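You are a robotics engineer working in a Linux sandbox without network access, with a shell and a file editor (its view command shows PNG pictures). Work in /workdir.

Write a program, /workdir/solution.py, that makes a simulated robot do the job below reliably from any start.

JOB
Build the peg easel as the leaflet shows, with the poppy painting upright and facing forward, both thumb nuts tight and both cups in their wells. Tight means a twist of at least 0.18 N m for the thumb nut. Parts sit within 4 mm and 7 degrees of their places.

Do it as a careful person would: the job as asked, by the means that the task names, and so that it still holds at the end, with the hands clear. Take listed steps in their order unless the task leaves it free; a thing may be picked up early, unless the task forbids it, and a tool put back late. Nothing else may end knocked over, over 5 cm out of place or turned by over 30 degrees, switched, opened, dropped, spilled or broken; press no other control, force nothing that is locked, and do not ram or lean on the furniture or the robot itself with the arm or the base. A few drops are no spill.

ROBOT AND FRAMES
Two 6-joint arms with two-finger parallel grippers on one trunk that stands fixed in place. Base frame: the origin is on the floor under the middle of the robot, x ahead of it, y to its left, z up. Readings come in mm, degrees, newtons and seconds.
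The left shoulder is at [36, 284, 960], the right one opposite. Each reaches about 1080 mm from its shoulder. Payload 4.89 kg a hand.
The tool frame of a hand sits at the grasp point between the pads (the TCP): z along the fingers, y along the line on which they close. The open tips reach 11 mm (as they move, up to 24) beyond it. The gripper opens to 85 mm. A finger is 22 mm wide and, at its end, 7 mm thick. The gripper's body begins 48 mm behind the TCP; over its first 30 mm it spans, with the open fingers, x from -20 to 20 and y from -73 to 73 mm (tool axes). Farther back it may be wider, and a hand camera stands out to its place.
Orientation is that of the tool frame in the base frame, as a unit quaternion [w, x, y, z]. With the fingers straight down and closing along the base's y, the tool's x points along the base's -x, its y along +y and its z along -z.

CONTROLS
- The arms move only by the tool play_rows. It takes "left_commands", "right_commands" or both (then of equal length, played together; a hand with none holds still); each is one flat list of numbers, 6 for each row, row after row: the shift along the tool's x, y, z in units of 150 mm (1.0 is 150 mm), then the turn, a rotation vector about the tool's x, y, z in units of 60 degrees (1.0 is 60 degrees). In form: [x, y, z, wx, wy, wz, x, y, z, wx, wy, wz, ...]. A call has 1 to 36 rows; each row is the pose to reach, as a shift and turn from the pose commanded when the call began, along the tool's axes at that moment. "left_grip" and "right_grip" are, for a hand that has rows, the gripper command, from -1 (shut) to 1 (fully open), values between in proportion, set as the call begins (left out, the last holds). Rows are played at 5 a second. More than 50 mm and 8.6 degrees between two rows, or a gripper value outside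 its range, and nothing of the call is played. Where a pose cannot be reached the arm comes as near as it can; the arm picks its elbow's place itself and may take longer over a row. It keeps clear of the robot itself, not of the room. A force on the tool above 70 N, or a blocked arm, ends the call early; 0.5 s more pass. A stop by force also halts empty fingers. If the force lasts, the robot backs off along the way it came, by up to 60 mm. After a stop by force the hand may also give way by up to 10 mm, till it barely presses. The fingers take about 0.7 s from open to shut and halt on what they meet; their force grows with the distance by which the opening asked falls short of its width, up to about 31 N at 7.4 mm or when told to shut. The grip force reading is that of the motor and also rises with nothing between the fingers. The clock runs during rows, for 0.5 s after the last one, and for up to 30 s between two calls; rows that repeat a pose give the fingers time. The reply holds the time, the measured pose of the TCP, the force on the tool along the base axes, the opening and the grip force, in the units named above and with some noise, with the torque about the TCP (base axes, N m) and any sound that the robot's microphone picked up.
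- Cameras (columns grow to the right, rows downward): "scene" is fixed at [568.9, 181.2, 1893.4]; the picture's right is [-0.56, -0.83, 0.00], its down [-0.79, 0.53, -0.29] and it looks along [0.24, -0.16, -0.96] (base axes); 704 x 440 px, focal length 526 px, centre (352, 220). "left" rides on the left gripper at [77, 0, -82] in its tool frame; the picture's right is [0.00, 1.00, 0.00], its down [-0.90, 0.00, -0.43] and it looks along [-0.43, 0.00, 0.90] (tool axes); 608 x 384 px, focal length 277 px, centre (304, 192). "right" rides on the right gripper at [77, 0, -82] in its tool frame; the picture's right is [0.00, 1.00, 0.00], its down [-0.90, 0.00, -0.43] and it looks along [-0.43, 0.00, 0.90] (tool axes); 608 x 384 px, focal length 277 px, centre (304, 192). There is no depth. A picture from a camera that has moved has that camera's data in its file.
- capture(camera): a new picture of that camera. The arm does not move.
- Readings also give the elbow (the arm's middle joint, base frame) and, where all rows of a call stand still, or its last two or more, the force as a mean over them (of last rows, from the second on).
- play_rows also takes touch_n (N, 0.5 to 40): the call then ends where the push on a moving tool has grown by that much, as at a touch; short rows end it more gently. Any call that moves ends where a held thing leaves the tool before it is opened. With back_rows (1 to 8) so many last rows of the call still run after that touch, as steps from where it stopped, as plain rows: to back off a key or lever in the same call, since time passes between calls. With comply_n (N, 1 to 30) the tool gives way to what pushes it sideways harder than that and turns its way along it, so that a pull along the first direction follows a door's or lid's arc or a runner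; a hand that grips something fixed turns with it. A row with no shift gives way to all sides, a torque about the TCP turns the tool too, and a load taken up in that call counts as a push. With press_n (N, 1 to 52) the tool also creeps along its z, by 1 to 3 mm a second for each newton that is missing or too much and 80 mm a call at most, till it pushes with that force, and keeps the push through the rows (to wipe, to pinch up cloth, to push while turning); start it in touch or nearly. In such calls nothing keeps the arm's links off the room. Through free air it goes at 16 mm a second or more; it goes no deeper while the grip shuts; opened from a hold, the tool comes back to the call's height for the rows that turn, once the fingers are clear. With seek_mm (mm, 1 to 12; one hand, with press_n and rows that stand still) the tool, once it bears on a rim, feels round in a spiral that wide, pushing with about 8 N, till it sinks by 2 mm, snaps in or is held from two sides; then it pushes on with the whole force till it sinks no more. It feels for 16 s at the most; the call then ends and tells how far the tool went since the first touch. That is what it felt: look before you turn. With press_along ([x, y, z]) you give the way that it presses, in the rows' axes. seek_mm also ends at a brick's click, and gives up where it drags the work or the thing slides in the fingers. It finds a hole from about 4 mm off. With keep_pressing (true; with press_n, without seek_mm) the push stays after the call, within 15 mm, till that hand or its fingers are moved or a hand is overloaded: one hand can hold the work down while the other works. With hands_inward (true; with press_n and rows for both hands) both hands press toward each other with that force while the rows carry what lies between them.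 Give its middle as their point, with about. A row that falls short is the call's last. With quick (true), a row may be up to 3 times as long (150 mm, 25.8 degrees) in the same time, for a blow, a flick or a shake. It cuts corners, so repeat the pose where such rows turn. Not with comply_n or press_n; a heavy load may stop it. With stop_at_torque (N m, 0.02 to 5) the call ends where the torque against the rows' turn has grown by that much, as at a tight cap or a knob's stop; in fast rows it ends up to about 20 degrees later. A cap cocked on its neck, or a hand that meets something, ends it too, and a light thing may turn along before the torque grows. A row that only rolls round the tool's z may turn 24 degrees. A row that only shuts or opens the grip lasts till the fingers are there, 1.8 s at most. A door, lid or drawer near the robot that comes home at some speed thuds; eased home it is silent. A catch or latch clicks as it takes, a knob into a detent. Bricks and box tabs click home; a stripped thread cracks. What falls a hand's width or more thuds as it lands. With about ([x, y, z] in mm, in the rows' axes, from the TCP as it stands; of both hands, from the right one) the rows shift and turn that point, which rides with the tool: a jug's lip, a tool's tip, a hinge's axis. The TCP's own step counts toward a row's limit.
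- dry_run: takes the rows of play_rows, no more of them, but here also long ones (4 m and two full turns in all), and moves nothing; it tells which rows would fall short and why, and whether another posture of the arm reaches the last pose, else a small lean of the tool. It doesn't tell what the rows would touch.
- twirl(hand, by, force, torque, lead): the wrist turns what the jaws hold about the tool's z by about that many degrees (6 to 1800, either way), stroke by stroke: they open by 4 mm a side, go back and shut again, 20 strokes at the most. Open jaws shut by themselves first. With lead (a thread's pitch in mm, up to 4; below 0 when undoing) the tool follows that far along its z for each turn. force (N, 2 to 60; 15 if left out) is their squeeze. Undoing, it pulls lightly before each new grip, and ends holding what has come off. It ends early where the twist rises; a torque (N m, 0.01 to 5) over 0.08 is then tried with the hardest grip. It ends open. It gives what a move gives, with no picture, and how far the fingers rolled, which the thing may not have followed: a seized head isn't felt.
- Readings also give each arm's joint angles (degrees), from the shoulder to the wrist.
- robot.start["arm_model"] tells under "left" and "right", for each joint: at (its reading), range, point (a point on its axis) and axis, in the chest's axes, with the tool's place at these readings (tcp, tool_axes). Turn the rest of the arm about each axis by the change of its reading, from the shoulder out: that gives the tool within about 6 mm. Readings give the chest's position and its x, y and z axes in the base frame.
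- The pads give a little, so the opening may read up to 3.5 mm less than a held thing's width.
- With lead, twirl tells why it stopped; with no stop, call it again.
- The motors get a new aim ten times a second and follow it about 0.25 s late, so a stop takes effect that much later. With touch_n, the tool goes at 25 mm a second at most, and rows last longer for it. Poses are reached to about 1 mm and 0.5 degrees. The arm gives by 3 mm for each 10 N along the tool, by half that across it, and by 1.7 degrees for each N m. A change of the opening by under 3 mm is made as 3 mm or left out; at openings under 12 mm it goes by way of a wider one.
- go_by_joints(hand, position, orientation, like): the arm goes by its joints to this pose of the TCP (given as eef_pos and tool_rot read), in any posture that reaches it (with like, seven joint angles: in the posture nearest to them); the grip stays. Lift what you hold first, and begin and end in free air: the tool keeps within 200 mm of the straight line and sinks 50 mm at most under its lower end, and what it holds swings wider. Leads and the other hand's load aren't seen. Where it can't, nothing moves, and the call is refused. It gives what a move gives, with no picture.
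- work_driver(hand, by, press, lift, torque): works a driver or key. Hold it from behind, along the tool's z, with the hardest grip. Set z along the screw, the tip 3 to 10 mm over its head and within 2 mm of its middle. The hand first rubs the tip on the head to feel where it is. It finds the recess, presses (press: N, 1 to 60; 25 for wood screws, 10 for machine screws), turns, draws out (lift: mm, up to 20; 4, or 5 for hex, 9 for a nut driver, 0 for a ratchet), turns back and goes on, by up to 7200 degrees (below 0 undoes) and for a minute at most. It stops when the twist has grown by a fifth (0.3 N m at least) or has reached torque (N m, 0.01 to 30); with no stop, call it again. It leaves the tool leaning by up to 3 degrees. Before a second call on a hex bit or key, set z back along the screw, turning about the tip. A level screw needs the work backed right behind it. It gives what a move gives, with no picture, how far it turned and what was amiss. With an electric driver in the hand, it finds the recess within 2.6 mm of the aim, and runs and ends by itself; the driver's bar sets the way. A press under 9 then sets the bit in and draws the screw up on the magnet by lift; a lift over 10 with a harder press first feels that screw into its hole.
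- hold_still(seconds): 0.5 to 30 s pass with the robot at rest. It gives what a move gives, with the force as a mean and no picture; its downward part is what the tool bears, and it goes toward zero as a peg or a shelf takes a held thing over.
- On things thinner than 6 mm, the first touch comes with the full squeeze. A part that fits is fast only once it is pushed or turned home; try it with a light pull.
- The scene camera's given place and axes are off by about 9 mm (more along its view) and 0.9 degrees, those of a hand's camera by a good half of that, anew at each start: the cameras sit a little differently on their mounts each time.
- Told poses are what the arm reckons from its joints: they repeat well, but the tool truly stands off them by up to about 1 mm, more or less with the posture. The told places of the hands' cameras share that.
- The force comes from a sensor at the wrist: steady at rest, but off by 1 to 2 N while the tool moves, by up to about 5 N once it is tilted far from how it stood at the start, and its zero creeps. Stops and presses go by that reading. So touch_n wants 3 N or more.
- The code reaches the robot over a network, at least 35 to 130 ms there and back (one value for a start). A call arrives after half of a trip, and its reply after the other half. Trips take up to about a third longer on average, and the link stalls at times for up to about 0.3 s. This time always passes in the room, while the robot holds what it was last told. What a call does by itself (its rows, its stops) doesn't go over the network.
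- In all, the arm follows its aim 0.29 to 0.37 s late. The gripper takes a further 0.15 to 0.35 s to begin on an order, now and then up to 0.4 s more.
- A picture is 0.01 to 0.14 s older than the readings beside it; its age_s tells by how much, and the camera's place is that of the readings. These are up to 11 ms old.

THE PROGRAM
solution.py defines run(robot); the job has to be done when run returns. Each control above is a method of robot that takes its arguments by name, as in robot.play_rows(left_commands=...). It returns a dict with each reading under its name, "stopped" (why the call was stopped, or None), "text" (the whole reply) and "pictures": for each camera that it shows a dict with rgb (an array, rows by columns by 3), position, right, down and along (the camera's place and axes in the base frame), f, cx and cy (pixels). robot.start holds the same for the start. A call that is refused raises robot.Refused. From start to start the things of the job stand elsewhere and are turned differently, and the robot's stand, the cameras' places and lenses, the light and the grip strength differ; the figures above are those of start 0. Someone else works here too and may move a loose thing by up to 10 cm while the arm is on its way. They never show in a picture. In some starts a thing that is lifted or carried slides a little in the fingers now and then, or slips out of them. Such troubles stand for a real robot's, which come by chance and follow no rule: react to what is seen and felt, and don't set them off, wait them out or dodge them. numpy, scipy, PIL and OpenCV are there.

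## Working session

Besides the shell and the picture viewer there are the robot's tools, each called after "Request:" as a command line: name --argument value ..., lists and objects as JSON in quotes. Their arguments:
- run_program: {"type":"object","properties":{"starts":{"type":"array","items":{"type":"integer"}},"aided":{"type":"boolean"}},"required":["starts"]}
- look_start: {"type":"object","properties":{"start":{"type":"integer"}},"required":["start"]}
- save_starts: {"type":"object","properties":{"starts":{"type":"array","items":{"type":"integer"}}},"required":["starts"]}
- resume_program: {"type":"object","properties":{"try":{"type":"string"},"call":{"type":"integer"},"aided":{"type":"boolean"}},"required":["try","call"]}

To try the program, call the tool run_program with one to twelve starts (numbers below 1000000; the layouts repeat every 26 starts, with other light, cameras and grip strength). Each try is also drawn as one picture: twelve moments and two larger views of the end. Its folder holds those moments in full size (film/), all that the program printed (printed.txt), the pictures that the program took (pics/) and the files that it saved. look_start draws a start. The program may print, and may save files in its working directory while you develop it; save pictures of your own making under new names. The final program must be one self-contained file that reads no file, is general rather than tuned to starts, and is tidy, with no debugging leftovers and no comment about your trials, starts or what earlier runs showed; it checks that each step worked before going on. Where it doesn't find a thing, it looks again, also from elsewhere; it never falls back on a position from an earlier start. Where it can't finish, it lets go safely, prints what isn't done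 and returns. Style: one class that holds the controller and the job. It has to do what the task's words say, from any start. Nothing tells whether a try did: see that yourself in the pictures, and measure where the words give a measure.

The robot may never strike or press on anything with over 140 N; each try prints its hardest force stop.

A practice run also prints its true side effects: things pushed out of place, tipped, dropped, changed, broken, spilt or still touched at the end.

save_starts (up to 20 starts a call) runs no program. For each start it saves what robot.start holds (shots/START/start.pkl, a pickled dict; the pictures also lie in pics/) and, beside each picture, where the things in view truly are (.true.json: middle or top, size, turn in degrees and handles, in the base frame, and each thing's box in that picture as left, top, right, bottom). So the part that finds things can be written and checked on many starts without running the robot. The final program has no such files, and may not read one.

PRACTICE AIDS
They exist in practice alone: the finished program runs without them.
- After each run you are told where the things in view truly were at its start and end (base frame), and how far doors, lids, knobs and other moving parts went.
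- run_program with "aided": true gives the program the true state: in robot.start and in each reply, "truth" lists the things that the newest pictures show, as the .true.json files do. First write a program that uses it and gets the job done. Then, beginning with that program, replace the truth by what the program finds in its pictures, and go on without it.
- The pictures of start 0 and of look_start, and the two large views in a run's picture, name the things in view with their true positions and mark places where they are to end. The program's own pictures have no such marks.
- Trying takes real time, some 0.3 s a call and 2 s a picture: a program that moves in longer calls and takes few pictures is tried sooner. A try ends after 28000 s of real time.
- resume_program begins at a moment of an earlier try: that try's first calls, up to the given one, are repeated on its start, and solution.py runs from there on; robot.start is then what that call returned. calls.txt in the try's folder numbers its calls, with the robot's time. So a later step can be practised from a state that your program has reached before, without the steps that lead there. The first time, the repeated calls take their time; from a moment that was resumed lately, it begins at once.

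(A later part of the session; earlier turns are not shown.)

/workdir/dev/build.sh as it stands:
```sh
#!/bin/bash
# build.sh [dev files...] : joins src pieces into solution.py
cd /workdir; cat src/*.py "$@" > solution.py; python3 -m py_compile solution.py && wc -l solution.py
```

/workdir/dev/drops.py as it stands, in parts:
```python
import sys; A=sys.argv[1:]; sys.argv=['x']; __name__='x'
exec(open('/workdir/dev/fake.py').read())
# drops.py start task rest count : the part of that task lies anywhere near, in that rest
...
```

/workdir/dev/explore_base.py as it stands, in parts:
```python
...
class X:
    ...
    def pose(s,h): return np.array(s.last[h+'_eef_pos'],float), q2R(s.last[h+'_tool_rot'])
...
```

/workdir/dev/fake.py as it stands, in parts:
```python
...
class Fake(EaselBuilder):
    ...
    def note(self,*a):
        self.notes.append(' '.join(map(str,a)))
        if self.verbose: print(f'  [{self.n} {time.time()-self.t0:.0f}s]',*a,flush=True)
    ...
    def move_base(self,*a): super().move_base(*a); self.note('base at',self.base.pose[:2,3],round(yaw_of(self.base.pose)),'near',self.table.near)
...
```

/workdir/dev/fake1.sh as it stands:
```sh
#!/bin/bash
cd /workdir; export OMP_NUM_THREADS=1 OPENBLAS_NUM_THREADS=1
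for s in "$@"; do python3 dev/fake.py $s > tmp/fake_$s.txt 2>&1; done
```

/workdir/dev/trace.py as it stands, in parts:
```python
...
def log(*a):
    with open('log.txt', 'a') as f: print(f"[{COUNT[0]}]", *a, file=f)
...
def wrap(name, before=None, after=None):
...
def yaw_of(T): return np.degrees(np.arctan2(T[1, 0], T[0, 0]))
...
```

```bash
cd /workdir; export OMP_NUM_THREADS=1 OPENBLAS_NUM_THREADS=1; sed -n 18,50p dev/trace.py; cat dev/fakeshow.sh; (dev/fake1.sh 14 & dev/fake1.sh 9; wait); tail -5 tmp/fake_14.txt tmp/fake_9.txt | cut -c1-200
```

```text
    if control == 'capture': COUNT[1] += 1
    extra = {a: (np.round(v, 2).tolist() if not isinstance(v, (str, bool)) else v) for a, v in k.items() if 'commands' not in a and a != 'camera'}
    side = 'left' if 'left_commands' in k or k.get('hand') == 'left' else 'right'
    sound = [l for l in r['text'].split('\n') if 'sound' in l.lower() or 'heard' in l.lower()]
    if control != 'capture' and control != 'hold_still' and (r.get('stopped') or sound or any('grip' not in a for a in extra) or extra.get(side + '_grip') == -1):
        log('   ', side[0], control if control != 'play_rows' else '', extra, 'pos', np.array(self.reading[side + '_eef_pos']), 'F', np.array(self.reading[side + '_force']), 'T', np.array(self.reading[side + '_torque']),
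            'gap', self.reading[side + '_finger_gap'], (r.get('stopped') or '').replace('the force on the tool changed by as much as was asked','TOUCH').split('; the commanded')[0][:250], *sound, {a: v for a, v in r.items() if not a.startswith(('left_', 'right_', 'chest', 'pictures', 'truth', 'text', 'stopped', 'left j', 'right j')) and a != 't'} or '')
    return r
EaselBuilder.call = call
def wrap(name, before=None, after=None):
    f = getattr(EaselBuilder, name)
    def g(self, *a, **k):
        if before: before(self, *a, **k)
        try: r = f(self, *a, **k)
        except Setback as e:
            if not getattr(e, 'told', 0): e.told = 1; log('SETBACK in', name, ':', e)
            raise
        if after: after(self, r, *a, **k)
        return r
    setattr(EaselBuilder, name, g)
def overlay(b, p, things, scale=2):
    o = cv2.resize(p.rgb, None, fx=scale, fy=scale, interpolation=cv2.INTER_CUBIC)
    for t in things:
        m = b.match(p, t, 2.5)
        if m:
            for u, n, f, w in zip(m.pixels, m.normals, m.offsets, m.weights):
                cv2.circle(o, tuple(np.int32((u - n * f + .5) * scale)), 1, (0, 0, 255) if abs(f) < 1 and w > .3 else (255, 0, 255), -1)
    return o
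def snap(b, pics, things, tag):
    if pics: cv2.imwrite(f'o{COUNT[0]:04d}_{tag}.jpg', np.hstack([overlay(b, p, things) for p in pics[:3]])[..., ::-1], [1, 85])
def slim(pics): return [Record(**{**vars(p), 'layers': {}}) for p in pics]
def state(b): return {k: v for k, v in vars(b).items() if k != 'robot'}
ALL_MODELS = [BASE, UPRIGHT, LEDGE, HOLDER, RAIL, PAINTING, PEG, NUT, CUP, BLOCK, BOARD, RACK]
#!/bin/bash
cd /workdir
for s in "$@"; do awk '/^  calls/{f=1} f||/^(start|Setback|Cannot|Not done|Traceback|[A-Za-z]*Error)/' tmp/fake_$s.txt | grep -vE "set_down|dab$" | cut -c1-190; donetail: option used in invalid context -- 5
```

```bash
cd /workdir; dev/fakeshow.sh 14 9; python3 - <<'E'
s=open('/workdir/dev/trace.py').read()
s=s.replace("""            raise
        if after""","""            raise
        except Exception as e:
            if not getattr(e, 'told', 0):
                import traceback; e.told = 1; log('SETBACK BUG in', name, ':', traceback.format_exc())
            raise
        if after""")
open('/workdir/dev/trace.py','w').write(s)
E
grep -n "^wrap\|^for" dev/trace.py | cut -c1-150; sed -n 1,200p dev/fake.py | head -80
```

```text
start 14
Setback: the base cannot be carried to its place.
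Setback: the base cannot be carried to its place.
Setback: the base cannot be carried to its place.
Setback: the base cannot be carried to its place.
Setback: the base cannot be carried to its place.
Setback: the base cannot be carried to its place.
Setback: the base cannot be carried to its place.
Setback: the base cannot be carried to its place.
Cannot go on: too many setbacks.
Not done: upright, upright, peg, peg, ledge, painting, holder, rail, nut, nut, cup, cup
  calls 867 pics 241 rows 4399 39s 
     !RECOVER 
     !RECOVER 
     !RECOVER 
     !RECOVER 
     !RECOVER 
     !RECOVER 
     !RECOVER
start 9
Setback: the base cannot be carried to its place.
Setback: the base cannot be carried to its place.
Setback: the base cannot be carried to its place.
Setback: the base cannot be carried to its place.
Setback: the base cannot be carried to its place.
Setback: the base cannot be carried to its place.
Setback: the base cannot be carried to its place.
Setback: the base cannot be carried to its place.
Cannot go on: too many setbacks.
Not done: upright, upright, peg, peg, ledge, painting, holder, rail, nut, nut, cup, cup
  calls 901 pics 262 rows 4611 60s 
     !RECOVER 
     !RECOVER 
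     !RECOVER 
     !RECOVER 
     !RECOVER 
     !RECOVER 
     !RECOVER
65:wrap('take_stock', after=lambda b, r: (log('stock', b.table, [untwist(b.mount[s]) for s in SIDES]), checkpoint(b, 'stock')))
66:wrap('inspect', after=lambda b, r, t, s: (log('inspect', s, told(b, t), 'like', round(b.likeness(r, t), 2), len(r)), snap(b, r, [t], 'inspect_' + t
67:wrap('find_again', before=lambda b, t: log('FIND AGAIN', told(b, t)), after=lambda b, r, t: log('  found', told(b, t)))
68:wrap('grasp', before=lambda b, t, p, pics: log('grasp', p.side, t.model.name, 'cost', round(p.cost, 1), 'open', p.opening, 'tip', carry(p.grasp.pos
74:wrap('measure_grip', before=lambda b, s: G0.update(g=b.held[s].grip), after=lambda b, r, s: (log('  grip', 'like', round(r, 2), 'change', untwist(s
86:wrap('fit_easel', fe0, fe1)
87:for n in ('travel', 'fetch', 'bring', 'move_base', 'align'): wrap(n)
92:wrap('fit_grip', before=lambda b, s, P: G0.update(g2=b.held[s].grip), after=lambda b, r, s, P: len(P) > 1 and log('  grip2', 'like', round(r, 2), '
95:wrap('play', after=pl1)
99:wrap('align', after=al1)
100:wrap('advance', after=lambda b, r, side, task, *a, **k: log('  left', round(b.height_left(side, task), 1)))
101:wrap('enter', after=lambda b, r, side, task, feel: log('  entered', r, round(b.height_left(side, task), 1)))
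108:wrap('examine', after=ex1)
109:wrap('install', before=lambda b, task: (log('=== install', task.model.name, 't', b.reading['t'], 'real', round(time.time() - T0)), checkpoint(b, '
110:wrap('move_base', before=lambda b, goal: (log('=== move base'), checkpoint(b, 'move')))
111:wrap('recover', before=lambda b, task, keep: checkpoint(b, 'recover'))
112:for n in ('observe', 'put_away', 'lay_down', 'take_hold_again', 'tighten', 'check_hold'): wrap(n)
114:wrap('survey', before=lambda b, jitter: log('survey; known', [t.model.name for t in b.things]))
115:wrap('review', before=lambda b: log('review'), after=lambda b, r: (log('reviewed', [t.done for t in b.tasks]), snap(b, KEEP[-2:], b.family(b.base)
116:wrap('run', after=lambda b, r: log('END t', b.reading['t'], 'real', round(time.time() - T0), 'pics', COUNT[1]))
124:wrap('stroke', after=st1)
125:wrap('choose_hands', after=lambda b, p, t: log('  hands', p.side, p.end, round(p.cost, 1), p.grasp.pose[:3, 2], p.grasp.pose[:3, 0]))
126:wrap('tighten', after=lambda b, r, t, p: log('  tightened', t.fast, 't', b.reading['t']))
127:wrap('capture', after=lambda b, r, s: b.tasks[7].done and pegs(b) and log('     pegs', b.reading['t'], pegs(b)))
128:wrap('choose_drag', after=lambda b, p, t: log('DRAG', told(b, t), p and (p.side, round(p.cost, 1), p.move, p.tool[:3, 2])))
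132:wrap('settle', after=last_look)
134:wrap('capture', after=lambda b, r, s: LATEST.append(b.reading.get('truth', [])) or LATEST.__delitem__(slice(0, -3)))
152:wrap('run', after=verdict)
# kinematic stand-in: no vision, no physics; checks row limits, reach and clearance of everything that is played
exec(open('/workdir/dev/lib.py').read())
def layout(s):
    T=truth(s%26); g=lambda n:[t for t in T if n in t['name'] and 'board' not in t['name']]
    at=lambda m,t,R: shift(*t['centre'])@turn('z',t['yaw'])@R@shift(*-m.middle)
    out=[(BASE,shift(*g('base')[0]['centre'][:2],740)@turn('z',g('base')[0]['yaw']))]
    u=max(g('easel upright'),key=lambda t:t['centre'][1]); L=shift(*u['centre'][:2],740)@turn('z',u['yaw']+90)@shift(-3,40)
    p=g('poppy')[0]; R=shift(*p['centre'][:2],740)@turn('z',p['yaw']+180)@shift(0,95)
    out+=[(BOARD,L),(BOARD,R),(BLOCK,L@shift(80,90,6)),(PAINTING,at(PAINTING,p,EYE)),(RACK,at(PAINTING,p,EYE))]
    out+=[(UPRIGHT,at(UPRIGHT,t,turn('x',-90))) for t in g('easel upright')]
    def edge_tilt(t):
        c=np.array(t['centre']); best=None
        for B in (L,R):
            q=carry(inverse(B),c)
            for k,h in ((0,150),(1,130)):
                d=abs(abs(q[k])-h)+max(abs(q[1-k])-280+h,0)
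                if best is None or d<best[0]: best=(d,B[:3,k]*np.sign(q[k]))
        return spin(np.cross(UP,best[1])*t['tilt'])
    for m,n in ((LEDGE,'ledge'),(HOLDER,'holder'),(RAIL,'rail'),(CUP,'cup')):
        out+=[(m,shift(*t['centre'])@edge_tilt(t)@turn('z',t['yaw'])@shift(*-m.middle)) for t in g(n)]
    out+=[(PEG,at(PEG,t,turn('x',t['tilt']))) for t in g('peg')]+[(NUT,at(NUT,t,turn('x',t['tilt']))) for t in g('nut')]
    x=(L[0,3]+R[0,3])/2
    return out,min((610,660,710),key=lambda n:abs(n+200-x)),x+170
class Pk(pickle.Pickler):
    def persistent_id(self,o): return next((m.name for m in MODELS.values() if m is o),None)
def resume(s,k):
    b=Fake(s); vars(b).update(Un(open(f'/workdir/tmp/f{s}_{k}.pkl','rb')).load()); b.t0=time.time(); return b,b.tasks[k]
class Fake(EaselBuilder):
    verbose=True; views=None
    def __init__(self,s):
        super().__init__(types.SimpleNamespace(start=pickle.load(open(f'/workdir/shots/{s%26}/start.pkl','rb'))))
        self.s=s; self.n=self.pics=self.rows=0; self.notes=[]; self.w=0; self.true_aim=dict(self.aim); self.t0=time.time(); self.target=None; self.off=0; self.hi=0
    def note(self,*a):
        self.notes.append(' '.join(map(str,a)))
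        if self.verbose: print(f'  [{self.n} {time.time()-self.t0:.0f}s]',*a,flush=True)
    def take_stock(self):
        T,self.table.near,self.table.far=layout(self.s); self.things=[self.new_thing(m,p) for m,p in T]; self.base=self.things[0]
    def call(self,control,**a):
        self.n+=1; reply={'stopped':None,'text':''}
        if control=='twirl':
            for t in self.all_of(NUT):
                if t.seat is not None: t.seat=t.meant
            self.put(a['hand'],self.aim[a['hand']]@shift(z=0)); return {'stopped':'twist','fingers rolled':10}
        for side in SIDES:
            if side+'_commands' in a:
                rows=np.reshape(a[side+'_commands'],(-1,6))*[150,150,150,60,60,60]; poses=[self.true_aim[side]]+[self.true_aim[side]@twist(r) for r in rows]; self.rows+=len(rows)
                st=np.array([apart(p,q) for p,q in zip(poses,poses[1:])]).max(0); rolls=np.abs(rows[:,[0,1,3,4]]).max()==0
                if st[0]>50 or st[1]>(24 if rolls else 8.6): self.note('!ROW',st)
                if 'stop_at_torque' in a:
                    self.strokes=getattr(self,'strokes',0)+1
                    if self.strokes%7==0: reply['stopped']='torque'
                j,sp=self.solve_joints(side,poses[1:])
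                if sp.min()<-3: self.note('!REACH',side,sp.min().round(),j[np.argmin(sp)].round(),poses[-1][:3,3])
                if side+'_grip' in a: self.reading[side+'_finger_gap']=(a[side+'_grip']+1)*42.5 or self.w
                h=self.held[side]; other=self.other_arm(side); skip=[self.target,getattr(self,'nut',None)]+(self.family(h) if h else [])
                for p in poses[1:]:
                    B=self.body(side,p,self.gap(side)); r=self.room(B,skip); o=self.between(self.body(side,p,self.gap(side),self.load(side)),other)
                    if r<-1 or o<0: self.note('!HIT',side,round(r,1),round(o,1),why(self,side,[p,p],self.gap(side),skip),sys._getframe(3).f_code.co_name); break
                    if h:
                        c=carry(p@h.grip,h.model.middle); self.off+=c[0]<self.table.near+10; self.hi+=1
                self.put(side,poses[-1])
        for side,thing in self.held.items():
            if thing: thing.pose=self.tool(side)@thing.grip
        return reply
    def put(self,side,p):
        self.true_aim[side]=p; self.reading[side+'_eef_pos']=p[:3,3]; self.reading[side+'_tool_rot']=np.roll(Rotation.from_matrix(p[:3,:3]).as_quat(),1)
    def capture(self,side):
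        self.n+=1; self.pics+=1; o=OTHER[side]
        return Record(side=side,rgb=np.zeros((384,608,3),np.uint8),f=277,gap=self.gap(side),layers={},centre=np.array([304,192.]),told=self.aim[side]@LENS,error=EYE,tools=dict(self.aim),other=self.body(o,self.aim[o],self.gap(o)))
    def fit(self,*a,**k): pass
    def likeness(self,*a): return .9
    def agreement(self,*a,**k): return .9,100
    def fit_seat(self,*a): return .9
    def fit_grip(self,*a): return .9
    def grasp(self,t,plan,pics):
        self.w=plan.grasp.width; self.target=t
        self.note('grasp',plan.side,t.model.name,round(plan.cost,1),'open',plan.opening,'z',plan.grasp.pose[:3,2],'DETOUR'*hasattr(plan,'place'),len(pics)); super().grasp(t,plan,pics)
    def push_home(self,task): self.w=0; self.target=task.part; super().push_home(task)
    def tighten(self,task,pictures):
        self.w=54; self.target=self.all_of(LEDGE)[0]; self.nut=task.part; super().tighten(task,pictures); self.nut=None
```

```bash
cd /workdir; sed -n 80,140p dev/fake.py
```

```text
        self.w=54; self.target=self.all_of(LEDGE)[0]; self.nut=task.part; super().tighten(task,pictures); self.nut=None
    def choose_hands(self,task):
        p=super().choose_hands(task); self.note('hands',p.side,'end',p.end,'cost',round(p.cost,1),'z',p.grasp.pose[:3,2],'x',p.grasp.pose[:3,0]); return p
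    def advance(self,side,task,height,force,step=3):
        super().advance(side,task,max(height,self.stop_short(task,self.held[side].grip,self.held[side].width)),force,step)
    def watch(self,side,task,earlier=()):
        r=super().watch(side,task,earlier)
        if not r: self.note('?no watch',task.model.name)
        return r
    def observe(self,side,earlier=(),afresh=True):
        P=super().observe(side,earlier,afresh); task=self.now
        m=np.vstack([carry(self.held[side].pose,ring(15,8)[0]+q-d*UP) for q in task.mouths for d in task.depths])
        if self.views is not None and afresh: self.views.append([render(self,p) for p in P[:2]])
        self.seen.append([f"{self.in_sight(p,m).mean():.1f}@{length(p.told[:3,3]-m.mean(0)):.0f}" for p in P if p.side!=side]); return P
    def install(self,task):
        self.now=task; self.seen=[]; self.snap(); n,p,r=self.n,self.pics,self.rows; self.off=self.hi=0; super().install(task)
        self.note('done',task.model.name,'calls',self.n-n,'pics',self.pics-p,'rows',self.rows-r,'held',self.hi,'off',self.off,self.seen[:3])
    def snap(self):
        k=sum(t.done for t in self.tasks)
        with open(f'/workdir/tmp/f{self.s}_{k}.pkl','wb') as f: Pk(f).dump({k:v for k,v in vars(self).items() if k not in('robot','views')})
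    def route(self,side,goal,*a,**k):
        t=time.time(); r=super().route(side,goal,*a,**k)
        if time.time()-t>2.5: self.note('?slow route',side,r is not None,f'{time.time()-t:.0f}s',self.aim[side][:3,3].round(),goal[:3,3].round(),goal[:3,2],sys._getframe(1).f_code.co_name,[round(self.free_room(side,p,self.other_arm(side))) for p in (self.aim[side],goal)])
        return r
    def recover(self,*a,**k): self.note('!RECOVER'); super().recover(*a,**k)
    def move_base(self,*a): super().move_base(*a); self.note('base at',self.base.pose[:2,3],round(yaw_of(self.base.pose)),'near',self.table.near)
def render(b,p,scale=1):
    o=np.full((384,608,3),255,np.uint8); o[b.layer(p,'fingers')>0]=90
    u,d=project(p,p.told,p.other[:,:3])
    for (x,y),z,r in zip(u,d,p.other[:,3]):
        if z>r+5 and abs(x)<3000 and abs(y)<3000: cv2.circle(o,(int(x),int(y)),int(r*p.f/z),(170,170,220),1)
    for t in b.things:
        pose=b.pose_in(p,t); P=carry(pose,outline(t.model,carry(inverse(pose),p.told[:3,3]),p.f)[0]); P=P[b.in_sight(p,P,t)]
        for x,y in project(p,p.told,P)[0]: cv2.circle(o,(int(x),int(y)),1,(255,0,0) if any(t is h for h in b.held.values()) else (0,0,0),-1)
    return o
if __name__=='__main__':
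    S=[int(a) for a in sys.argv[1:]]
    for s in S:
        b=Fake(s); b.verbose=len(S)==1; print('start',s); b.run()
        print('  calls',b.n,'pics',b.pics,'rows',b.rows,f'{time.time()-b.t0:.0f}s',*['\n     '+n for n in b.notes if n[0] in '!?' or 'DETOUR' in n][:12],flush=True)
```

```bash
cd /workdir; python3 - <<'E'
s=open('/workdir/dev/fake.py').read()
s=s.replace("def move_base(self,*a): super().move_base(*a); self.note('base at',self.base.pose[:2,3],round(yaw_of(self.base.pose)),'near',self.table.near)","def move_base(self,*a): r=super().move_base(*a); self.note('?base at',r,self.base.pose[:2,3],round(yaw_of(self.base.pose)),'near',self.table.near); return r")
open('/workdir/dev/fake.py','w').write(s)
s=open('/workdir/dev/trace.py').read()
s=s.replace("wrap('recover',","wrap('make_room', before=lambda b: log('MAKE ROOM'))\nwrap('recover',")
open('/workdir/dev/trace.py','w').write(s)
E
cat dev/sum.sh; (dev/fake1.sh 14 & dev/fake1.sh 9; wait); dev/fakeshow.sh 14 9; head -12 tmp/fake_14.txt
```

```text
#!/bin/bash
# sum.sh TRY : short account of each start of a try
cd /workdir
for d in $(ls -d runs/$1_start* | sort -t t -k3 -n); do echo "## $d"; grep -E "SETBACK|END|VERDICT|FIND|DRAG|GONE|not home|Cannot|Not done|Traceback|ERROR" $d/log.txt | grep -v "PRINT Setback" | cut -c1-${2:-150} | awk '!s[substr($0,index($0,"]"))]++' | head -${3:-12}; done
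start 14
  calls 738 pics 199 rows 4742 128s 
     ?base at False [880. -30.] 83 near 660 
     ?base at True [800.   -53.01] -90 near 660 
     ?base at True [800.    -9.01] 87 near 660 
     grasp left nut 10.8 open 40 z [-0.42  0.   -0.91] DETOUR 3 
     grasp left nut 14.3 open 33 z [-0.82  0.   -0.57] DETOUR 3
start 9
  calls 676 pics 182 rows 4403 71s 
     ?base at True [758.   -89.01] -90 near 610 
     ?base at True [758.   -61.01] 82 near 610
start 14
  [5 0s] ?base at False [880. -30.] 83 near 660
  [10 1s] grasp right holder 1.4 open 68 z [ 0.  0. -1.]  2
  [34 3s] grasp right base 4.2 open 52 z [ 0.   -0.21 -0.98]  2
  [52 3s] ?base at True [800.   -53.01] -90 near 660
  [57 5s] grasp left upright 2.0 open 34 z [ 0.    0.95 -0.31]  2
  [90 6s] done upright calls 38 pics 13 rows 229 held 51 off 0 [['0.8@186'], ['0.8@191', '1.0@191'], ['0.0@199']]
  [96 7s] grasp left upright 2.0 open 34 z [ 0.    0.95 -0.31]  2
  [133 12s] done upright calls 43 pics 13 rows 251 held 50 off 0 [['0.8@298'], ['0.6@306', '1.0@306'], ['0.0@314']]
  [139 17s] grasp left peg 3.3 open 30 z [-0.34  0.   -0.94]  3
  [175 19s] done peg calls 42 pics 16 rows 229 held 57 off 0 [['1.0@185'], ['1.0@239', '1.0@191'], ['0.2@242']]
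  [184 24s] grasp left peg 3.1 open 30 z [-0.34  0.   -0.94]  3
```

```bash
cd /workdir; sed -i 's/SETBACK|END|VERDICT|FIND|DRAG|GONE|not home|/SETBACK|END|VERDICT|FIND|DRAG|GONE|MAKE|DETOUR|/' dev/sum.sh; dev/build.sh dev/trace.py; du -sh runs; df -h /workdir | tail -1
```

```text
2456 solution.py
4.5G	runs
/dev/vda        252G  6.7G   75G   9% /
```

Request:
run_program --starts '[47,48,49,50,51,52,53,54,57,58,60,66]' --aided true

```text
start 47: the program ran to its end; ended at 2149 s after 1032 calls; force stops 0; side effects: none; picture: runs/036_start47/film.png
truly, at the start (base frame, mm): easel base middle [900.0, 28.0, 770.0], turned -91.0 degrees; easel upright middle [870.0, 253.0, 754.0], turned -90.0 degrees; easel peg middle [976.0, 414.0, 754.0], turned -107.0 degrees; dipper cup middle [705.0, 341.0, 758.0], turned 23.0 degrees; easel upright middle [869.0, 197.0, 754.0], turned -90.0 degrees; easel peg middle [855.0, 419.0, 754.0], turned 80.0 degrees; dipper cup middle [704.0, -317.0, 759.0], turned -32.0 degrees; canvas ledge middle [859.0, -150.0, 760.0], turned 1.0 degrees; poppy field painting middle [864.0, -334.0, 811.0], turned -179.0 degrees; top canvas holder middle [907.0, -239.0, 757.0], turned 1.0 degrees; head rail middle [907.0, 312.0, 754.0], turned 0.0 degrees; thumb nut middle [917.0, 354.0, 753.0], turned -80.0 degrees; thumb nut middle [778.0, 357.0, 753.0], turned 108.0 degrees; upright parts board middle [867.0, 293.0, 758.0], turned -90.0 degrees; ledge parts board middle [862.0, -239.0, 753.0], turned -89.0 degrees
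truly, at the end (base frame, mm): easel base middle [799.0, 47.0, 770.0], turned 92.0 degrees; easel upright middle [761.0, 105.0, 892.0], turned 92.0 degrees; easel peg middle [787.0, -14.0, 815.0], turned 84.0 degrees; dipper cup middle [875.0, 95.0, 775.0], turned 102.0 degrees; easel upright middle [766.0, -14.0, 892.0], turned 92.0 degrees; easel peg middle [782.0, 106.0, 815.0], turned -120.0 degrees; dipper cup middle [880.0, 5.0, 775.0], turned -102.0 degrees; canvas ledge middle [785.0, 46.0, 838.0], turned 92.0 degrees; poppy field painting middle [776.0, 46.0, 908.0], turned 92.0 degrees; top canvas holder middle [757.0, 45.0, 973.0], turned 92.0 degrees; head rail middle [738.0, 44.0, 1002.0], turned -88.0 degrees; thumb nut middle [734.0, 104.0, 1017.0], turned 104.0 degrees; thumb nut middle [739.0, -15.0, 1017.0], turned 6.0 degrees
Setback: the peg sits badly in the fingers.
Setback: the peg sits badly in the fingers.
Setback: the fingers missed the peg.
Setback: the holder is no longer where it was.
Setback: the holder is no longer where it was.
Setback: the holder is no longer where it was.
Setback: the holder is no longer where it was.
Setback: the holder is no longer where it was.
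Setback: the holder is no longer where it was.
Setback: the rail is no longer where it was.
The easel is built.

start 48: the program ran to its end; ended at 1949 s after 907 calls; force stops 0; side effects: none; picture: runs/036_start48/film.png
truly, at the start (base frame, mm): easel base middle [835.0, -72.0, 770.0], turned -93.0 degrees; easel upright middle [813.0, 155.0, 754.0], turned -90.0 degrees; easel peg middle [779.0, 334.0, 762.0], turned 174.0 degrees; dipper cup middle [652.0, 260.0, 759.0], turned 14.0 degrees; easel upright middle [813.0, 99.0, 754.0], turned -90.0 degrees; easel peg middle [905.0, 249.0, 756.0], turned -172.0 degrees; dipper cup middle [661.0, -366.0, 761.0], turned 100.0 degrees; canvas ledge middle [792.0, -260.0, 760.0], turned 3.0 degrees; poppy field painting middle [803.0, -444.0, 811.0], turned -177.0 degrees; top canvas holder middle [842.0, -347.0, 757.0], turned 3.0 degrees; head rail middle [850.0, 215.0, 754.0], turned 0.0 degrees; thumb nut middle [800.0, 264.0, 753.0], turned -52.0 degrees; thumb nut middle [854.0, 344.0, 747.0], turned 162.0 degrees; ledge parts board middle [797.0, -349.0, 753.0], turned -87.0 degrees; upright parts board middle [810.0, 195.0, 758.0], turned -90.0 degrees
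truly, at the end (base frame, mm): easel base middle [758.0, -60.0, 770.0], turned 81.0 degrees; easel upright middle [732.0, 5.0, 892.0], turned 81.0 degrees; dipper cup middle [843.0, -27.0, 775.0], turned 81.0 degrees; easel upright middle [714.0, -113.0, 892.0], turned 81.0 degrees; dipper cup middle [829.0, -117.0, 775.0], turned 60.0 degrees; canvas ledge middle [745.0, -58.0, 838.0], turned 81.0 degrees; poppy field painting middle [736.0, -55.0, 908.0], turned 81.0 degrees; top canvas holder middle [716.0, -54.0, 973.0], turned 81.0 degrees; head rail middle [698.0, -50.0, 1002.0], turned -99.0 degrees; thumb nut middle [687.0, -109.0, 1017.0], turned -158.0 degrees; thumb nut middle [705.0, 9.0, 1017.0], turned -35.0 degrees; ledge parts board middle [797.0, -349.0, 753.0], turned -87.0 degrees
The easel is built.

start 49: the program ran to its end; ended at 1701 s after 830 calls; force stops 0; side effects: none; picture: runs/036_start49/film.png
truly, at the start (base frame, mm): easel base middle [882.0, 56.0, 770.0], turned -93.0 degrees; easel upright middle [813.0, 305.0, 754.0], turned -90.0 degrees; easel peg middle [797.0, 482.0, 762.0], turned -36.0 degrees; dipper cup middle [676.0, 370.0, 761.0], turned -21.0 degrees; easel upright middle [813.0, 249.0, 754.0], turned -90.0 degrees; easel peg middle [737.0, 486.0, 762.0], turned 52.0 degrees; dipper cup middle [652.0, -298.0, 759.0], turned 146.0 degrees; canvas ledge middle [810.0, -116.0, 760.0], turned 0.0 degrees; poppy field painting middle [810.0, -300.0, 811.0], turned -180.0 degrees; top canvas holder middle [841.0, -232.0, 757.0], turned 5.0 degrees; head rail middle [845.0, 346.0, 754.0], turned -1.0 degrees; thumb nut middle [889.0, 397.0, 753.0], turned -51.0 degrees; thumb nut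 middle [809.0, 392.0, 753.0], turned 8.0 degrees; ledge parts board middle [810.0, -205.0, 753.0], turned -90.0 degrees
truly, at the end (base frame, mm): easel base middle [757.0, 91.0, 770.0], turned 99.0 degrees; dipper cup middle [841.0, 59.0, 775.0], turned 19.0 degrees; easel upright middle [713.0, 144.0, 892.0], turned 99.0 degrees; dipper cup middle [828.0, 149.0, 775.0], turned -7.0 degrees; canvas ledge middle [744.0, 89.0, 838.0], turned 99.0 degrees; poppy field painting middle [736.0, 87.0, 908.0], turned 99.0 degrees; top canvas holder middle [717.0, 84.0, 973.0], turned 99.0 degrees; head rail middle [698.0, 81.0, 1002.0], turned -81.0 degrees; thumb nut middle [687.0, 140.0, 1017.0], turned 129.0 degrees; thumb nut middle [706.0, 22.0, 1017.0], turned -118.0 degrees
The easel is built.

start 50: the program ran to its end; ended at 1882 s after 882 calls; force stops 0; side effects: none; picture: runs/036_start50/film.png
truly, at the start (base frame, mm): easel base middle [874.0, -24.0, 770.0], turned -90.0 degrees; easel upright middle [863.0, 205.0, 754.0], turned -90.0 degrees; easel peg middle [732.0, 317.0, 754.0], turned 84.0 degrees; dipper cup middle [755.0, 270.0, 761.0], turned -90.0 degrees; easel upright middle [863.0, 149.0, 754.0], turned -90.0 degrees; easel peg middle [851.0, 301.0, 754.0], turned -122.0 degrees; dipper cup middle [746.0, -327.0, 761.0], turned -73.0 degrees; canvas ledge middle [860.0, -209.0, 760.0], turned -1.0 degrees; poppy field painting middle [856.0, -393.0, 811.0], turned 179.0 degrees; top canvas holder middle [904.0, -300.0, 757.0], turned -1.0 degrees; head rail middle [900.0, 265.0, 754.0], turned 0.0 degrees; thumb nut middle [906.0, 381.0, 750.0], turned 111.0 degrees; thumb nut middle [798.0, 390.0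, 747.0], turned 82.0 degrees; ledge parts board middle [859.0, -298.0, 753.0], turned -91.0 degrees
truly, at the end (base frame, mm): easel base middle [797.0, -5.0, 770.0], turned 87.0 degrees; easel upright middle [765.0, 57.0, 892.0], turned 87.0 degrees; dipper cup middle [877.0, 35.0, 775.0], turned 160.0 degrees; easel upright middle [757.0, -63.0, 892.0], turned 87.0 degrees; dipper cup middle [872.0, -56.0, 775.0], turned 43.0 degrees; canvas ledge middle [783.0, -5.0, 838.0], turned 87.0 degrees; poppy field painting middle [774.0, -3.0, 908.0], turned 86.0 degrees; top canvas holder middle [754.0, -3.0, 973.0], turned 86.0 degrees; head rail middle [736.0, -1.0, 1002.0], turned -94.0 degrees; thumb nut middle [738.0, 58.0, 1017.0], turned -86.0 degrees; thumb nut middle [730.0, -62.0, 1017.0], turned -112.0 degrees
Setback: the peg is no longer where it was.
Setback: the peg sits badly in the fingers.
Setback: the peg sits badly in the fingers.
The easel is built.

start 51: the program ran to its end; ended at 1658 s after 822 calls; force stops 0; side effects: none; picture: runs/036_start51/film.png
truly, at the start (base frame, mm): easel base middle [818.0, -19.0, 770.0], turned -90.0 degrees; easel upright middle [813.0, 205.0, 754.0], turned -90.0 degrees; easel peg middle [843.0, 303.0, 754.0], turned 38.0 degrees; dipper cup middle [705.0, 270.0, 761.0], turned -90.0 degrees; easel upright middle [813.0, 149.0, 754.0], turned -90.0 degrees; easel peg middle [752.0, 304.0, 754.0], turned -22.0 degrees; dipper cup middle [721.0, -333.0, 761.0], turned -97.0 degrees; canvas ledge middle [834.0, -210.0, 760.0], turned -4.0 degrees; poppy field painting middle [812.0, -395.0, 811.0], turned 177.0 degrees; top canvas holder middle [862.0, -304.0, 757.0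], turned -3.0 degrees; head rail middle [850.0, 265.0, 754.0], turned 0.0 degrees; thumb nut middle [713.0, 395.0, 747.0], turned -164.0 degrees; thumb nut middle [655.0, 321.0, 751.0], turned -98.0 degrees; upright parts board middle [810.0, 245.0, 758.0], turned -90.0 degrees; ledge parts board middle [817.0, -300.0, 753.0], turned -93.0 degrees
truly, at the end (base frame, mm): easel base middle [758.0, -7.0, 770.0], turned 86.0 degrees; easel upright middle [719.0, -65.0, 892.0], turned 86.0 degrees; dipper cup middle [839.0, 32.0, 775.0], turned -18.0 degrees; easel upright middle [727.0, 55.0, 892.0], turned 86.0 degrees; dipper cup middle [834.0, -58.0, 775.0], turned -101.0 degrees; canvas ledge middle [745.0, -7.0, 838.0], turned 86.0 degrees; poppy field painting middle [736.0, -6.0, 908.0], turned 86.0 degrees; top canvas holder middle [716.0, -5.0, 973.0], turned 86.0 degrees; head rail middle [698.0, -4.0, 1002.0], turned -94.0 degrees; thumb nut middle [692.0, -63.0, 1017.0], turned -5.0 degrees; thumb nut middle [700.0, 56.0, 1017.0], turned 144.0 degrees
The easel is built.

start 52: the program ran to its end; ended at 1255 s after 595 calls; force stops 0; side effects: none; picture: runs/036_start52/film.png
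truly, at the start (base frame, mm): easel base middle [813.0, -14.0, 770.0], turned 0.0 degrees; easel upright middle [863.0, 205.0, 754.0], turned -90.0 degrees; easel peg middle [776.0, 379.0, 762.0], turned 1.0 degrees; dipper cup middle [703.0, 284.0, 759.0], turned 102.0 degrees; easel upright middle [863.0, 149.0, 754.0], turned -90.0 degrees; easel peg middle [819.0, 416.0, 748.0], turned 96.0 degrees; dipper cup middle [699.0, -348.0, 759.0], turned 149.0 degrees; canvas ledge middle [861.0, -203.0, 760.0], turned -1.0 degrees; poppy field painting middle [857.0, -387.0, 811.0], turned 179.0 degrees; top canvas holder middle [904.0, -294.0, 757.0], turned -1.0 degrees; head rail middle [900.0, 265.0, 754.0], turned 0.0 degrees; thumb nut middle [947.0, 404.0, 747.0], turned 102.0 degrees; thumb nut middle [882.0, 384.0, 747.0], turned 45.0 degrees; ledge parts board middle [859.0, -292.0, 753.0], turned -91.0 degrees; upright parts board middle [860.0, 245.0, 758.0], turned -90.0 degrees
truly, at the end (base frame, mm): easel base middle [800.0, -40.0, 770.0], turned -90.0 degrees; easel upright middle [835.0, -100.0, 892.0], turned -90.0 degrees; easel peg middle [776.0, 379.0, 762.0], turned 1.0 degrees; dipper cup middle [703.0, 284.0, 759.0], turned 102.0 degrees; easel upright middle [836.0, 20.0, 892.0], turned -90.0 degrees; easel peg middle [819.0, 416.0, 748.0], turned 96.0 degrees; dipper cup middle [699.0, -348.0, 759.0], turned 149.0 degrees; canvas ledge middle [861.0, -203.0, 760.0], turned -1.0 degrees; poppy field painting middle [857.0, -387.0, 811.0], turned 179.0 degrees; top canvas holder middle [904.0, -294.0, 757.0], turned -1.0 degrees; head rail middle [900.0, 265.0, 754.0], turned 0.0 degrees; thumb nut middle [947.0, 404.0, 747.0],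 turned 102.0 degrees; thumb nut middle [882.0, 384.0, 747.0], turned 45.0 degrees
Setback: the fingers met something on their way to the upright.
Setback: the fingers met something on their way to the upright.
Setback: the fingers met something on their way to the upright.
Setback: the fingers met something on their way to the upright.
Setback: the fingers met something on their way to the upright.
Setback: the fingers met something on their way to the upright.
Setback: the fingers met something on their way to the upright.
Setback: the fingers met something on their way to the upright.
Setback: the fingers met something on their way to the upright.
Setback: the fingers met something on their way to the upright.
Setback: the fingers met something on their way to the peg.
Setback: the fingers met something on their way to the peg.
Setback: the fingers met something on their way to the peg.
Setback: the fingers met something on their way to the peg.
Setback: the fingers met something on their way to the peg.
Setback: the fingers met something on their way to the peg.
Setback: the fingers met something on their way to the peg.
Setback: the fingers met something on their way to the peg.
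Cannot go on: too many setbacks.
Not done: peg, peg, ledge, painting, holder, rail, nut, nut, cup, cup

start 53: the program ran to its end; ended at 1886 s after 893 calls; force stops 0; side effects: none; picture: runs/036_start53/film.png
truly, at the start (base frame, mm): easel base middle [796.0, -116.0, 770.0], turned 6.0 degrees; easel upright middle [813.0, 105.0, 754.0], turned -90.0 degrees; easel peg middle [651.0, 220.0, 749.0], turned 39.0 degrees; dipper cup middle [654.0, 153.0, 760.0], turned 104.0 degrees; easel upright middle [813.0, 49.0, 754.0], turned -90.0 degrees; easel peg middle [872.0, 261.0, 754.0], turned -94.0 degrees; dipper cup middle [658.0, -351.0, 760.0], turned -83.0 degrees; canvas ledge middle [817.0, -304.0, 760.0], turned -4.0 degrees; poppy field painting middle [805.0, -487.0, 811.0], turned 176.0 degrees; top canvas holder middle [856.0, -397.0, 757.0], turned -4.0 degrees; head rail middle [850.0, 165.0, 754.0], turned 0.0 degrees; thumb nut middle [826.0, 219.0, 753.0], turned -23.0 degrees; thumb nut middle [782.0, 289.0, 747.0], turned 50.0 degrees; ledge parts board middle [812.0, -393.0, 753.0], turned -94.0 degrees; upright parts board middle [810.0, 145.0, 758.0], turned -90.0 degrees
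truly, at the end (base frame, mm): easel base middle [757.0, -120.0, 770.0], turned 77.0 degrees; easel upright middle [737.0, -54.0, 892.0], turned 76.0 degrees; dipper cup middle [844.0, -95.0, 775.0], turned 62.0 degrees; easel upright middle [709.0, -171.0, 892.0], turned 75.0 degrees; dipper cup middle [823.0, -182.0, 775.0], turned -121.0 degrees; canvas ledge middle [745.0, -117.0, 838.0], turned 77.0 degrees; poppy field painting middle [737.0, -114.0, 908.0], turned 77.0 degrees; top canvas holder middle [717.0, -111.0, 973.0], turned 77.0 degrees; head rail middle [699.0, -107.0, 1002.0], turned -103.0 degrees; thumb nut middle [684.0, -165.0, 1017.0], turned -158.0 degrees; thumb nut middle [712.0, -48.0, 1017.0], turned -154.0 degrees; ledge parts board middle [812.0, -393.0, 753.0], turned -94.0 degrees
The easel is built.

start 54: the program ran to its end; ended at 1604 s after 778 calls; force stops 0; side effects: none; picture: runs/036_start54/film.png
truly, at the start (base frame, mm): easel base middle [784.0, -111.0, 770.0], turned 88.0 degrees; easel upright middle [813.0, 105.0, 754.0], turned -90.0 degrees; easel peg middle [750.0, 224.0, 754.0], turned -59.0 degrees; dipper cup middle [679.0, 160.0, 761.0], turned -126.0 degrees; easel upright middle [813.0, 49.0, 754.0], turned -90.0 degrees; easel peg middle [846.0, 296.0, 748.0], turned 56.0 degrees; dipper cup middle [653.0, -292.0, 759.0], turned -169.0 degrees; canvas ledge middle [810.0, -316.0, 760.0], turned 0.0 degrees; poppy field painting middle [810.0, -500.0, 811.0], turned 180.0 degrees; top canvas holder middle [855.0, -406.0, 757.0], turned 0.0 degrees; head rail middle [804.0, 176.0, 754.0], turned -178.0 degrees; thumb nut middle [902.0, 291.0, 747.0], turned 155.0 degrees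; thumb nut middle [745.0, 273.0, 753.0], turned -178.0 degrees; upright parts board middle [810.0, 145.0, 758.0], turned -90.0 degrees; ledge parts board middle [810.0, -405.0, 753.0], turned -90.0 degrees
truly, at the end (base frame, mm): easel base middle [760.0, -116.0, 770.0], turned 76.0 degrees; easel upright middle [741.0, -50.0, 892.0], turned 75.0 degrees; dipper cup middle [847.0, -93.0, 775.0], turned -21.0 degrees; easel upright middle [711.0, -165.0, 892.0], turned 74.0 degrees; dipper cup middle [825.0, -179.0, 775.0], turned 147.0 degrees; canvas ledge middle [747.0, -113.0, 838.0], turned 76.0 degrees; poppy field painting middle [739.0, -112.0, 908.0], turned 76.0 degrees; top canvas holder middle [720.0, -106.0, 973.0], turned 76.0 degrees; head rail middle [702.0, -102.0, 1002.0], turned 76.0 degrees; thumb nut middle [715.0, -43.0, 1017.0], turned -48.0 degrees; thumb nut middle [686.0, -159.0, 1017.0], turned 63.0 degrees; ledge parts board middle [810.0, -405.0, 753.0], turned -90.0 degrees
The easel is built.

start 57: the program ran to its end; ended at 1644 s after 825 calls; force stops 0; side effects: none; picture: runs/036_start57/film.png
truly, at the start (base frame, mm): easel base middle [845.0, -72.0, 770.0], turned -92.0 degrees; easel upright middle [813.0, 155.0, 754.0], turned -90.0 degrees; easel peg middle [886.0, 337.0, 762.0], turned -130.0 degrees; dipper cup middle [736.0, 234.0, 761.0], turned 75.0 degrees; easel upright middle [813.0, 99.0, 754.0], turned -90.0 degrees; easel peg middle [658.0, 239.0, 749.0], turned -51.0 degrees; dipper cup middle [672.0, -380.0, 761.0], turned 176.0 degrees; canvas ledge middle [834.0, -258.0, 760.0], turned 6.0 degrees; poppy field painting middle [805.0, -443.0, 811.0], turned 177.0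 degrees; top canvas holder middle [812.0, -365.0, 757.0], turned 14.0 degrees; head rail middle [850.0, 215.0, 754.0], turned 0.0 degrees; thumb nut middle [764.0, 343.0, 747.0], turned 46.0 degrees; thumb nut middle [694.0, 314.0, 753.0], turned 165.0 degrees; upright parts board middle [810.0, 195.0, 758.0], turned -90.0 degrees; ledge parts board middle [810.0, -348.0, 753.0], turned -93.0 degrees
truly, at the end (base frame, mm): easel base middle [758.0, -60.0, 770.0], turned 82.0 degrees; easel upright middle [732.0, 5.0, 892.0], turned 81.0 degrees; dipper cup middle [842.0, -27.0, 775.0], turned -39.0 degrees; easel upright middle [714.0, -114.0, 892.0], turned 80.0 degrees; dipper cup middle [829.0, -115.0, 775.0], turned 138.0 degrees; canvas ledge middle [745.0, -57.0, 838.0], turned 82.0 degrees; poppy field painting middle [736.0, -57.0, 908.0], turned 82.0 degrees; top canvas holder middle [717.0, -54.0, 973.0], turned 82.0 degrees; head rail middle [699.0, -51.0, 1002.0], turned -98.0 degrees; thumb nut middle [706.0, 8.0, 1017.0], turned -156.0 degrees; thumb nut middle [689.0, -110.0, 1017.0], turned 50.0 degrees; ledge parts board middle [810.0, -348.0, 753.0], turned -93.0 degrees
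The easel is built.

start 58: the program ran to its end; ended at 1842 s after 924 calls; force stops 0; side effects: none; picture: runs/036_start58/film.png
truly, at the start (base frame, mm): easel base middle [866.0, -31.0, 770.0], turned 86.0 degrees; easel upright middle [813.0, 205.0, 754.0], turned -90.0 degrees; easel peg middle [659.0, 354.0, 749.0], turned -79.0 degrees; dipper cup middle [648.0, 286.0, 758.0], turned 81.0 degrees; easel upright middle [813.0, 149.0, 754.0], turned -90.0 degrees; easel peg middle [890.0, 393.0, 762.0], turned 146.0 degrees; dipper cup middle [709.0, -340.0, 761.0], turned 134.0 degrees; canvas ledge middle [810.0, -216.0, 760.0], turned 0.0 degrees; poppy field painting middle [810.0, -400.0, 811.0], turned 180.0 degrees; top canvas holder middle [855.0, -306.0, 757.0], turned 0.0 degrees; head rail middle [850.0, 265.0, 754.0], turned 0.0 degrees; thumb nut middle [803.0, 390.0, 753.0], turned 1.0 degrees; thumb nut middle [790.0, 313.0, 753.0], turned -125.0 degrees; upright parts board middle [810.0, 245.0, 758.0], turned -90.0 degrees; ledge parts board middle [810.0, -305.0, 753.0], turned -90.0 degrees
truly, at the end (base frame, mm): easel base middle [755.0, -5.0, 770.0], turned 86.0 degrees; easel upright middle [724.0, 57.0, 892.0], turned 86.0 degrees; dipper cup middle [836.0, 35.0, 775.0], turned 179.0 degrees; easel upright middle [717.0, -63.0, 892.0], turned 85.0 degrees; dipper cup middle [831.0, -56.0, 775.0], turned 105.0 degrees; canvas ledge middle [742.0, -4.0, 838.0], turned 86.0 degrees; poppy field painting middle [734.0, -5.0, 908.0], turned 87.0 degrees; top canvas holder middle [715.0, -3.0, 973.0], turned 86.0 degrees; head rail middle [696.0, -2.0, 1002.0], turned -94.0 degrees; thumb nut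 middle [698.0, 58.0, 1017.0], turned -150.0 degrees; thumb nut middle [691.0, -61.0, 1017.0], turned 107.0 degrees
Setback: the base was stopped on its way.
Setback: the right arm was stopped: stopped in row 12 (right hand): the held thing left the tool; the commanded pose is now the measured one.
The easel is built.

start 60: the program ran to its end; ended at 1863 s after 900 calls; force stops 0; side effects: none; picture: runs/036_start60/film.png
truly, at the start (base frame, mm): easel base middle [819.0, -130.0, 770.0], turned -90.0 degrees; easel upright middle [816.0, 106.0, 754.0], turned -84.0 degrees; easel peg middle [853.0, 240.0, 772.0], turned -84.0 degrees; dipper cup middle [702.0, 160.0, 761.0], turned -84.0 degrees; easel upright middle [821.0, 50.0, 754.0], turned -84.0 degrees; easel peg middle [802.0, 224.0, 754.0], turned -97.0 degrees; dipper cup middle [657.0, -403.0, 761.0], turned -136.0 degrees; canvas ledge middle [786.0, -305.0, 760.0], turned 3.0 degrees; poppy field painting middle [797.0, -489.0, 811.0], turned -177.0 degrees; top canvas holder middle [836.0, -392.0, 757.0], turned 3.0 degrees; head rail middle [847.0, 169.0, 754.0], turned 6.0 degrees; thumb nut middle [813.0, 282.0, 751.0], turned 143.0 degrees; thumb nut middle [754.0, 266.0, 753.0], turned 178.0 degrees; ledge parts board middle [791.0, -394.0, 753.0], turned -87.0 degrees; upright parts board middle [809.0, 146.0, 758.0], turned -84.0 degrees
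truly, at the end (base frame, mm): easel base middle [761.0, -127.0, 770.0], turned 77.0 degrees; easel upright middle [740.0, -61.0, 892.0], turned 77.0 degrees; easel peg middle [733.0, -182.0, 815.0], turned -111.0 degrees; dipper cup middle [703.0, 160.0, 761.0], turned -84.0 degrees; easel upright middle [713.0, -177.0, 892.0], turned 76.0 degrees; easel peg middle [760.0, -65.0, 815.0], turned 78.0 degrees; dipper cup middle [827.0, -188.0, 775.0], turned -179.0 degrees; canvas ledge middle [748.0, -123.0, 838.0], turned 77.0 degrees; poppy field painting middle [739.0, -121.0, 908.0], turned 77.0 degrees; top canvas holder middle [720.0, -117.0, 973.0], turned 77.0 degrees; head rail middle [702.0, -113.0, 1002.0], turned -103.0 degrees; thumb nut middle [714.0, -55.0, 1017.0], turned -85.0 degrees; thumb nut middle [687.0, -171.0, 1017.0], turned 19.0 degrees; ledge parts board middle [791.0, -394.0, 753.0], turned -87.0 degrees; upright parts board middle [810.0, 146.0, 758.0], turned -84.0 degrees
Setback: the peg is no longer where it was.
Setback: the peg is no longer where it was.
Setback: the right arm was stopped: the arm leant on something.
Setback: the right arm was stopped: the arm leant on something.
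Setback: the right arm was stopped: the arm leant on something.
Setback: the right arm was stopped: the arm leant on something.
Setback: the right arm was stopped: the arm leant on something.
Setback: the right arm was stopped: the arm leant on something.
Setback: the right arm was stopped: the arm leant on something.
Setback: the right arm was stopped: the arm leant on something.
Cannot go on: too many setbacks.
Not done: cup

start 66: the program ran to its end; ended at 2068 s after 1043 calls; force stops 0; side effects: none; picture: runs/036_start66/film.png
truly, at the start (base frame, mm): easel base middle [880.0, -30.0, 770.0], turned 83.0 degrees; easel upright middle [863.0, 205.0, 754.0], turned -90.0 degrees; easel peg middle [751.0, 393.0, 762.0], turned -162.0 degrees; dipper cup middle [779.0, 271.0, 761.0], turned 105.0 degrees; easel upright middle [863.0, 149.0, 754.0], turned -90.0 degrees; easel peg middle [797.0, 391.0, 762.0], turned -82.0 degrees; dipper cup middle [799.0, -326.0, 761.0], turned -92.0 degrees; canvas ledge middle [868.0, -214.0, 760.0], turned 1.0 degrees; poppy field painting middle [871.0, -398.0, 811.0], turned -179.0 degrees; top canvas holder middle [715.0, -173.0, 755.0], turned 93.0 degrees; head rail middle [900.0, 265.0, 754.0], turned 0.0 degrees; thumb nut middle [905.0, 385.0, 747.0], turned 151.0 degrees; thumb nut middle [968.0, 380.0, 751.0], turned 90.0 degrees
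truly, at the end (base frame, mm): easel base middle [798.0, -6.0, 770.0], turned 88.0 degrees; easel upright middle [765.0, 55.0, 892.0], turned 87.0 degrees; dipper cup middle [878.0, 37.0, 775.0], turned -2.0 degrees; easel upright middle [762.0, -65.0, 892.0], turned 87.0 degrees; dipper cup middle [875.0, -54.0, 775.0], turned 57.0 degrees; canvas ledge middle [785.0, -5.0, 838.0], turned 88.0 degrees; poppy field painting middle [777.0, -4.0, 908.0], turned 88.0 degrees; top canvas holder middle [758.0, -5.0, 973.0], turned 88.0 degrees; head rail middle [739.0, -5.0, 1002.0], turned -92.0 degrees; thumb nut middle [736.0, -64.0, 1017.0], turned -29.0 degrees; thumb nut middle [740.0, 56.0, 1017.0], turned -74.0 degrees
Setback: the upright has left the fingers.
Setback: the left arm was stopped: stopped in row 7 (left hand): the held thing left the tool; the commanded pose is now the measured one.
Setback: the painting is no longer where it was.
The easel is built.
```

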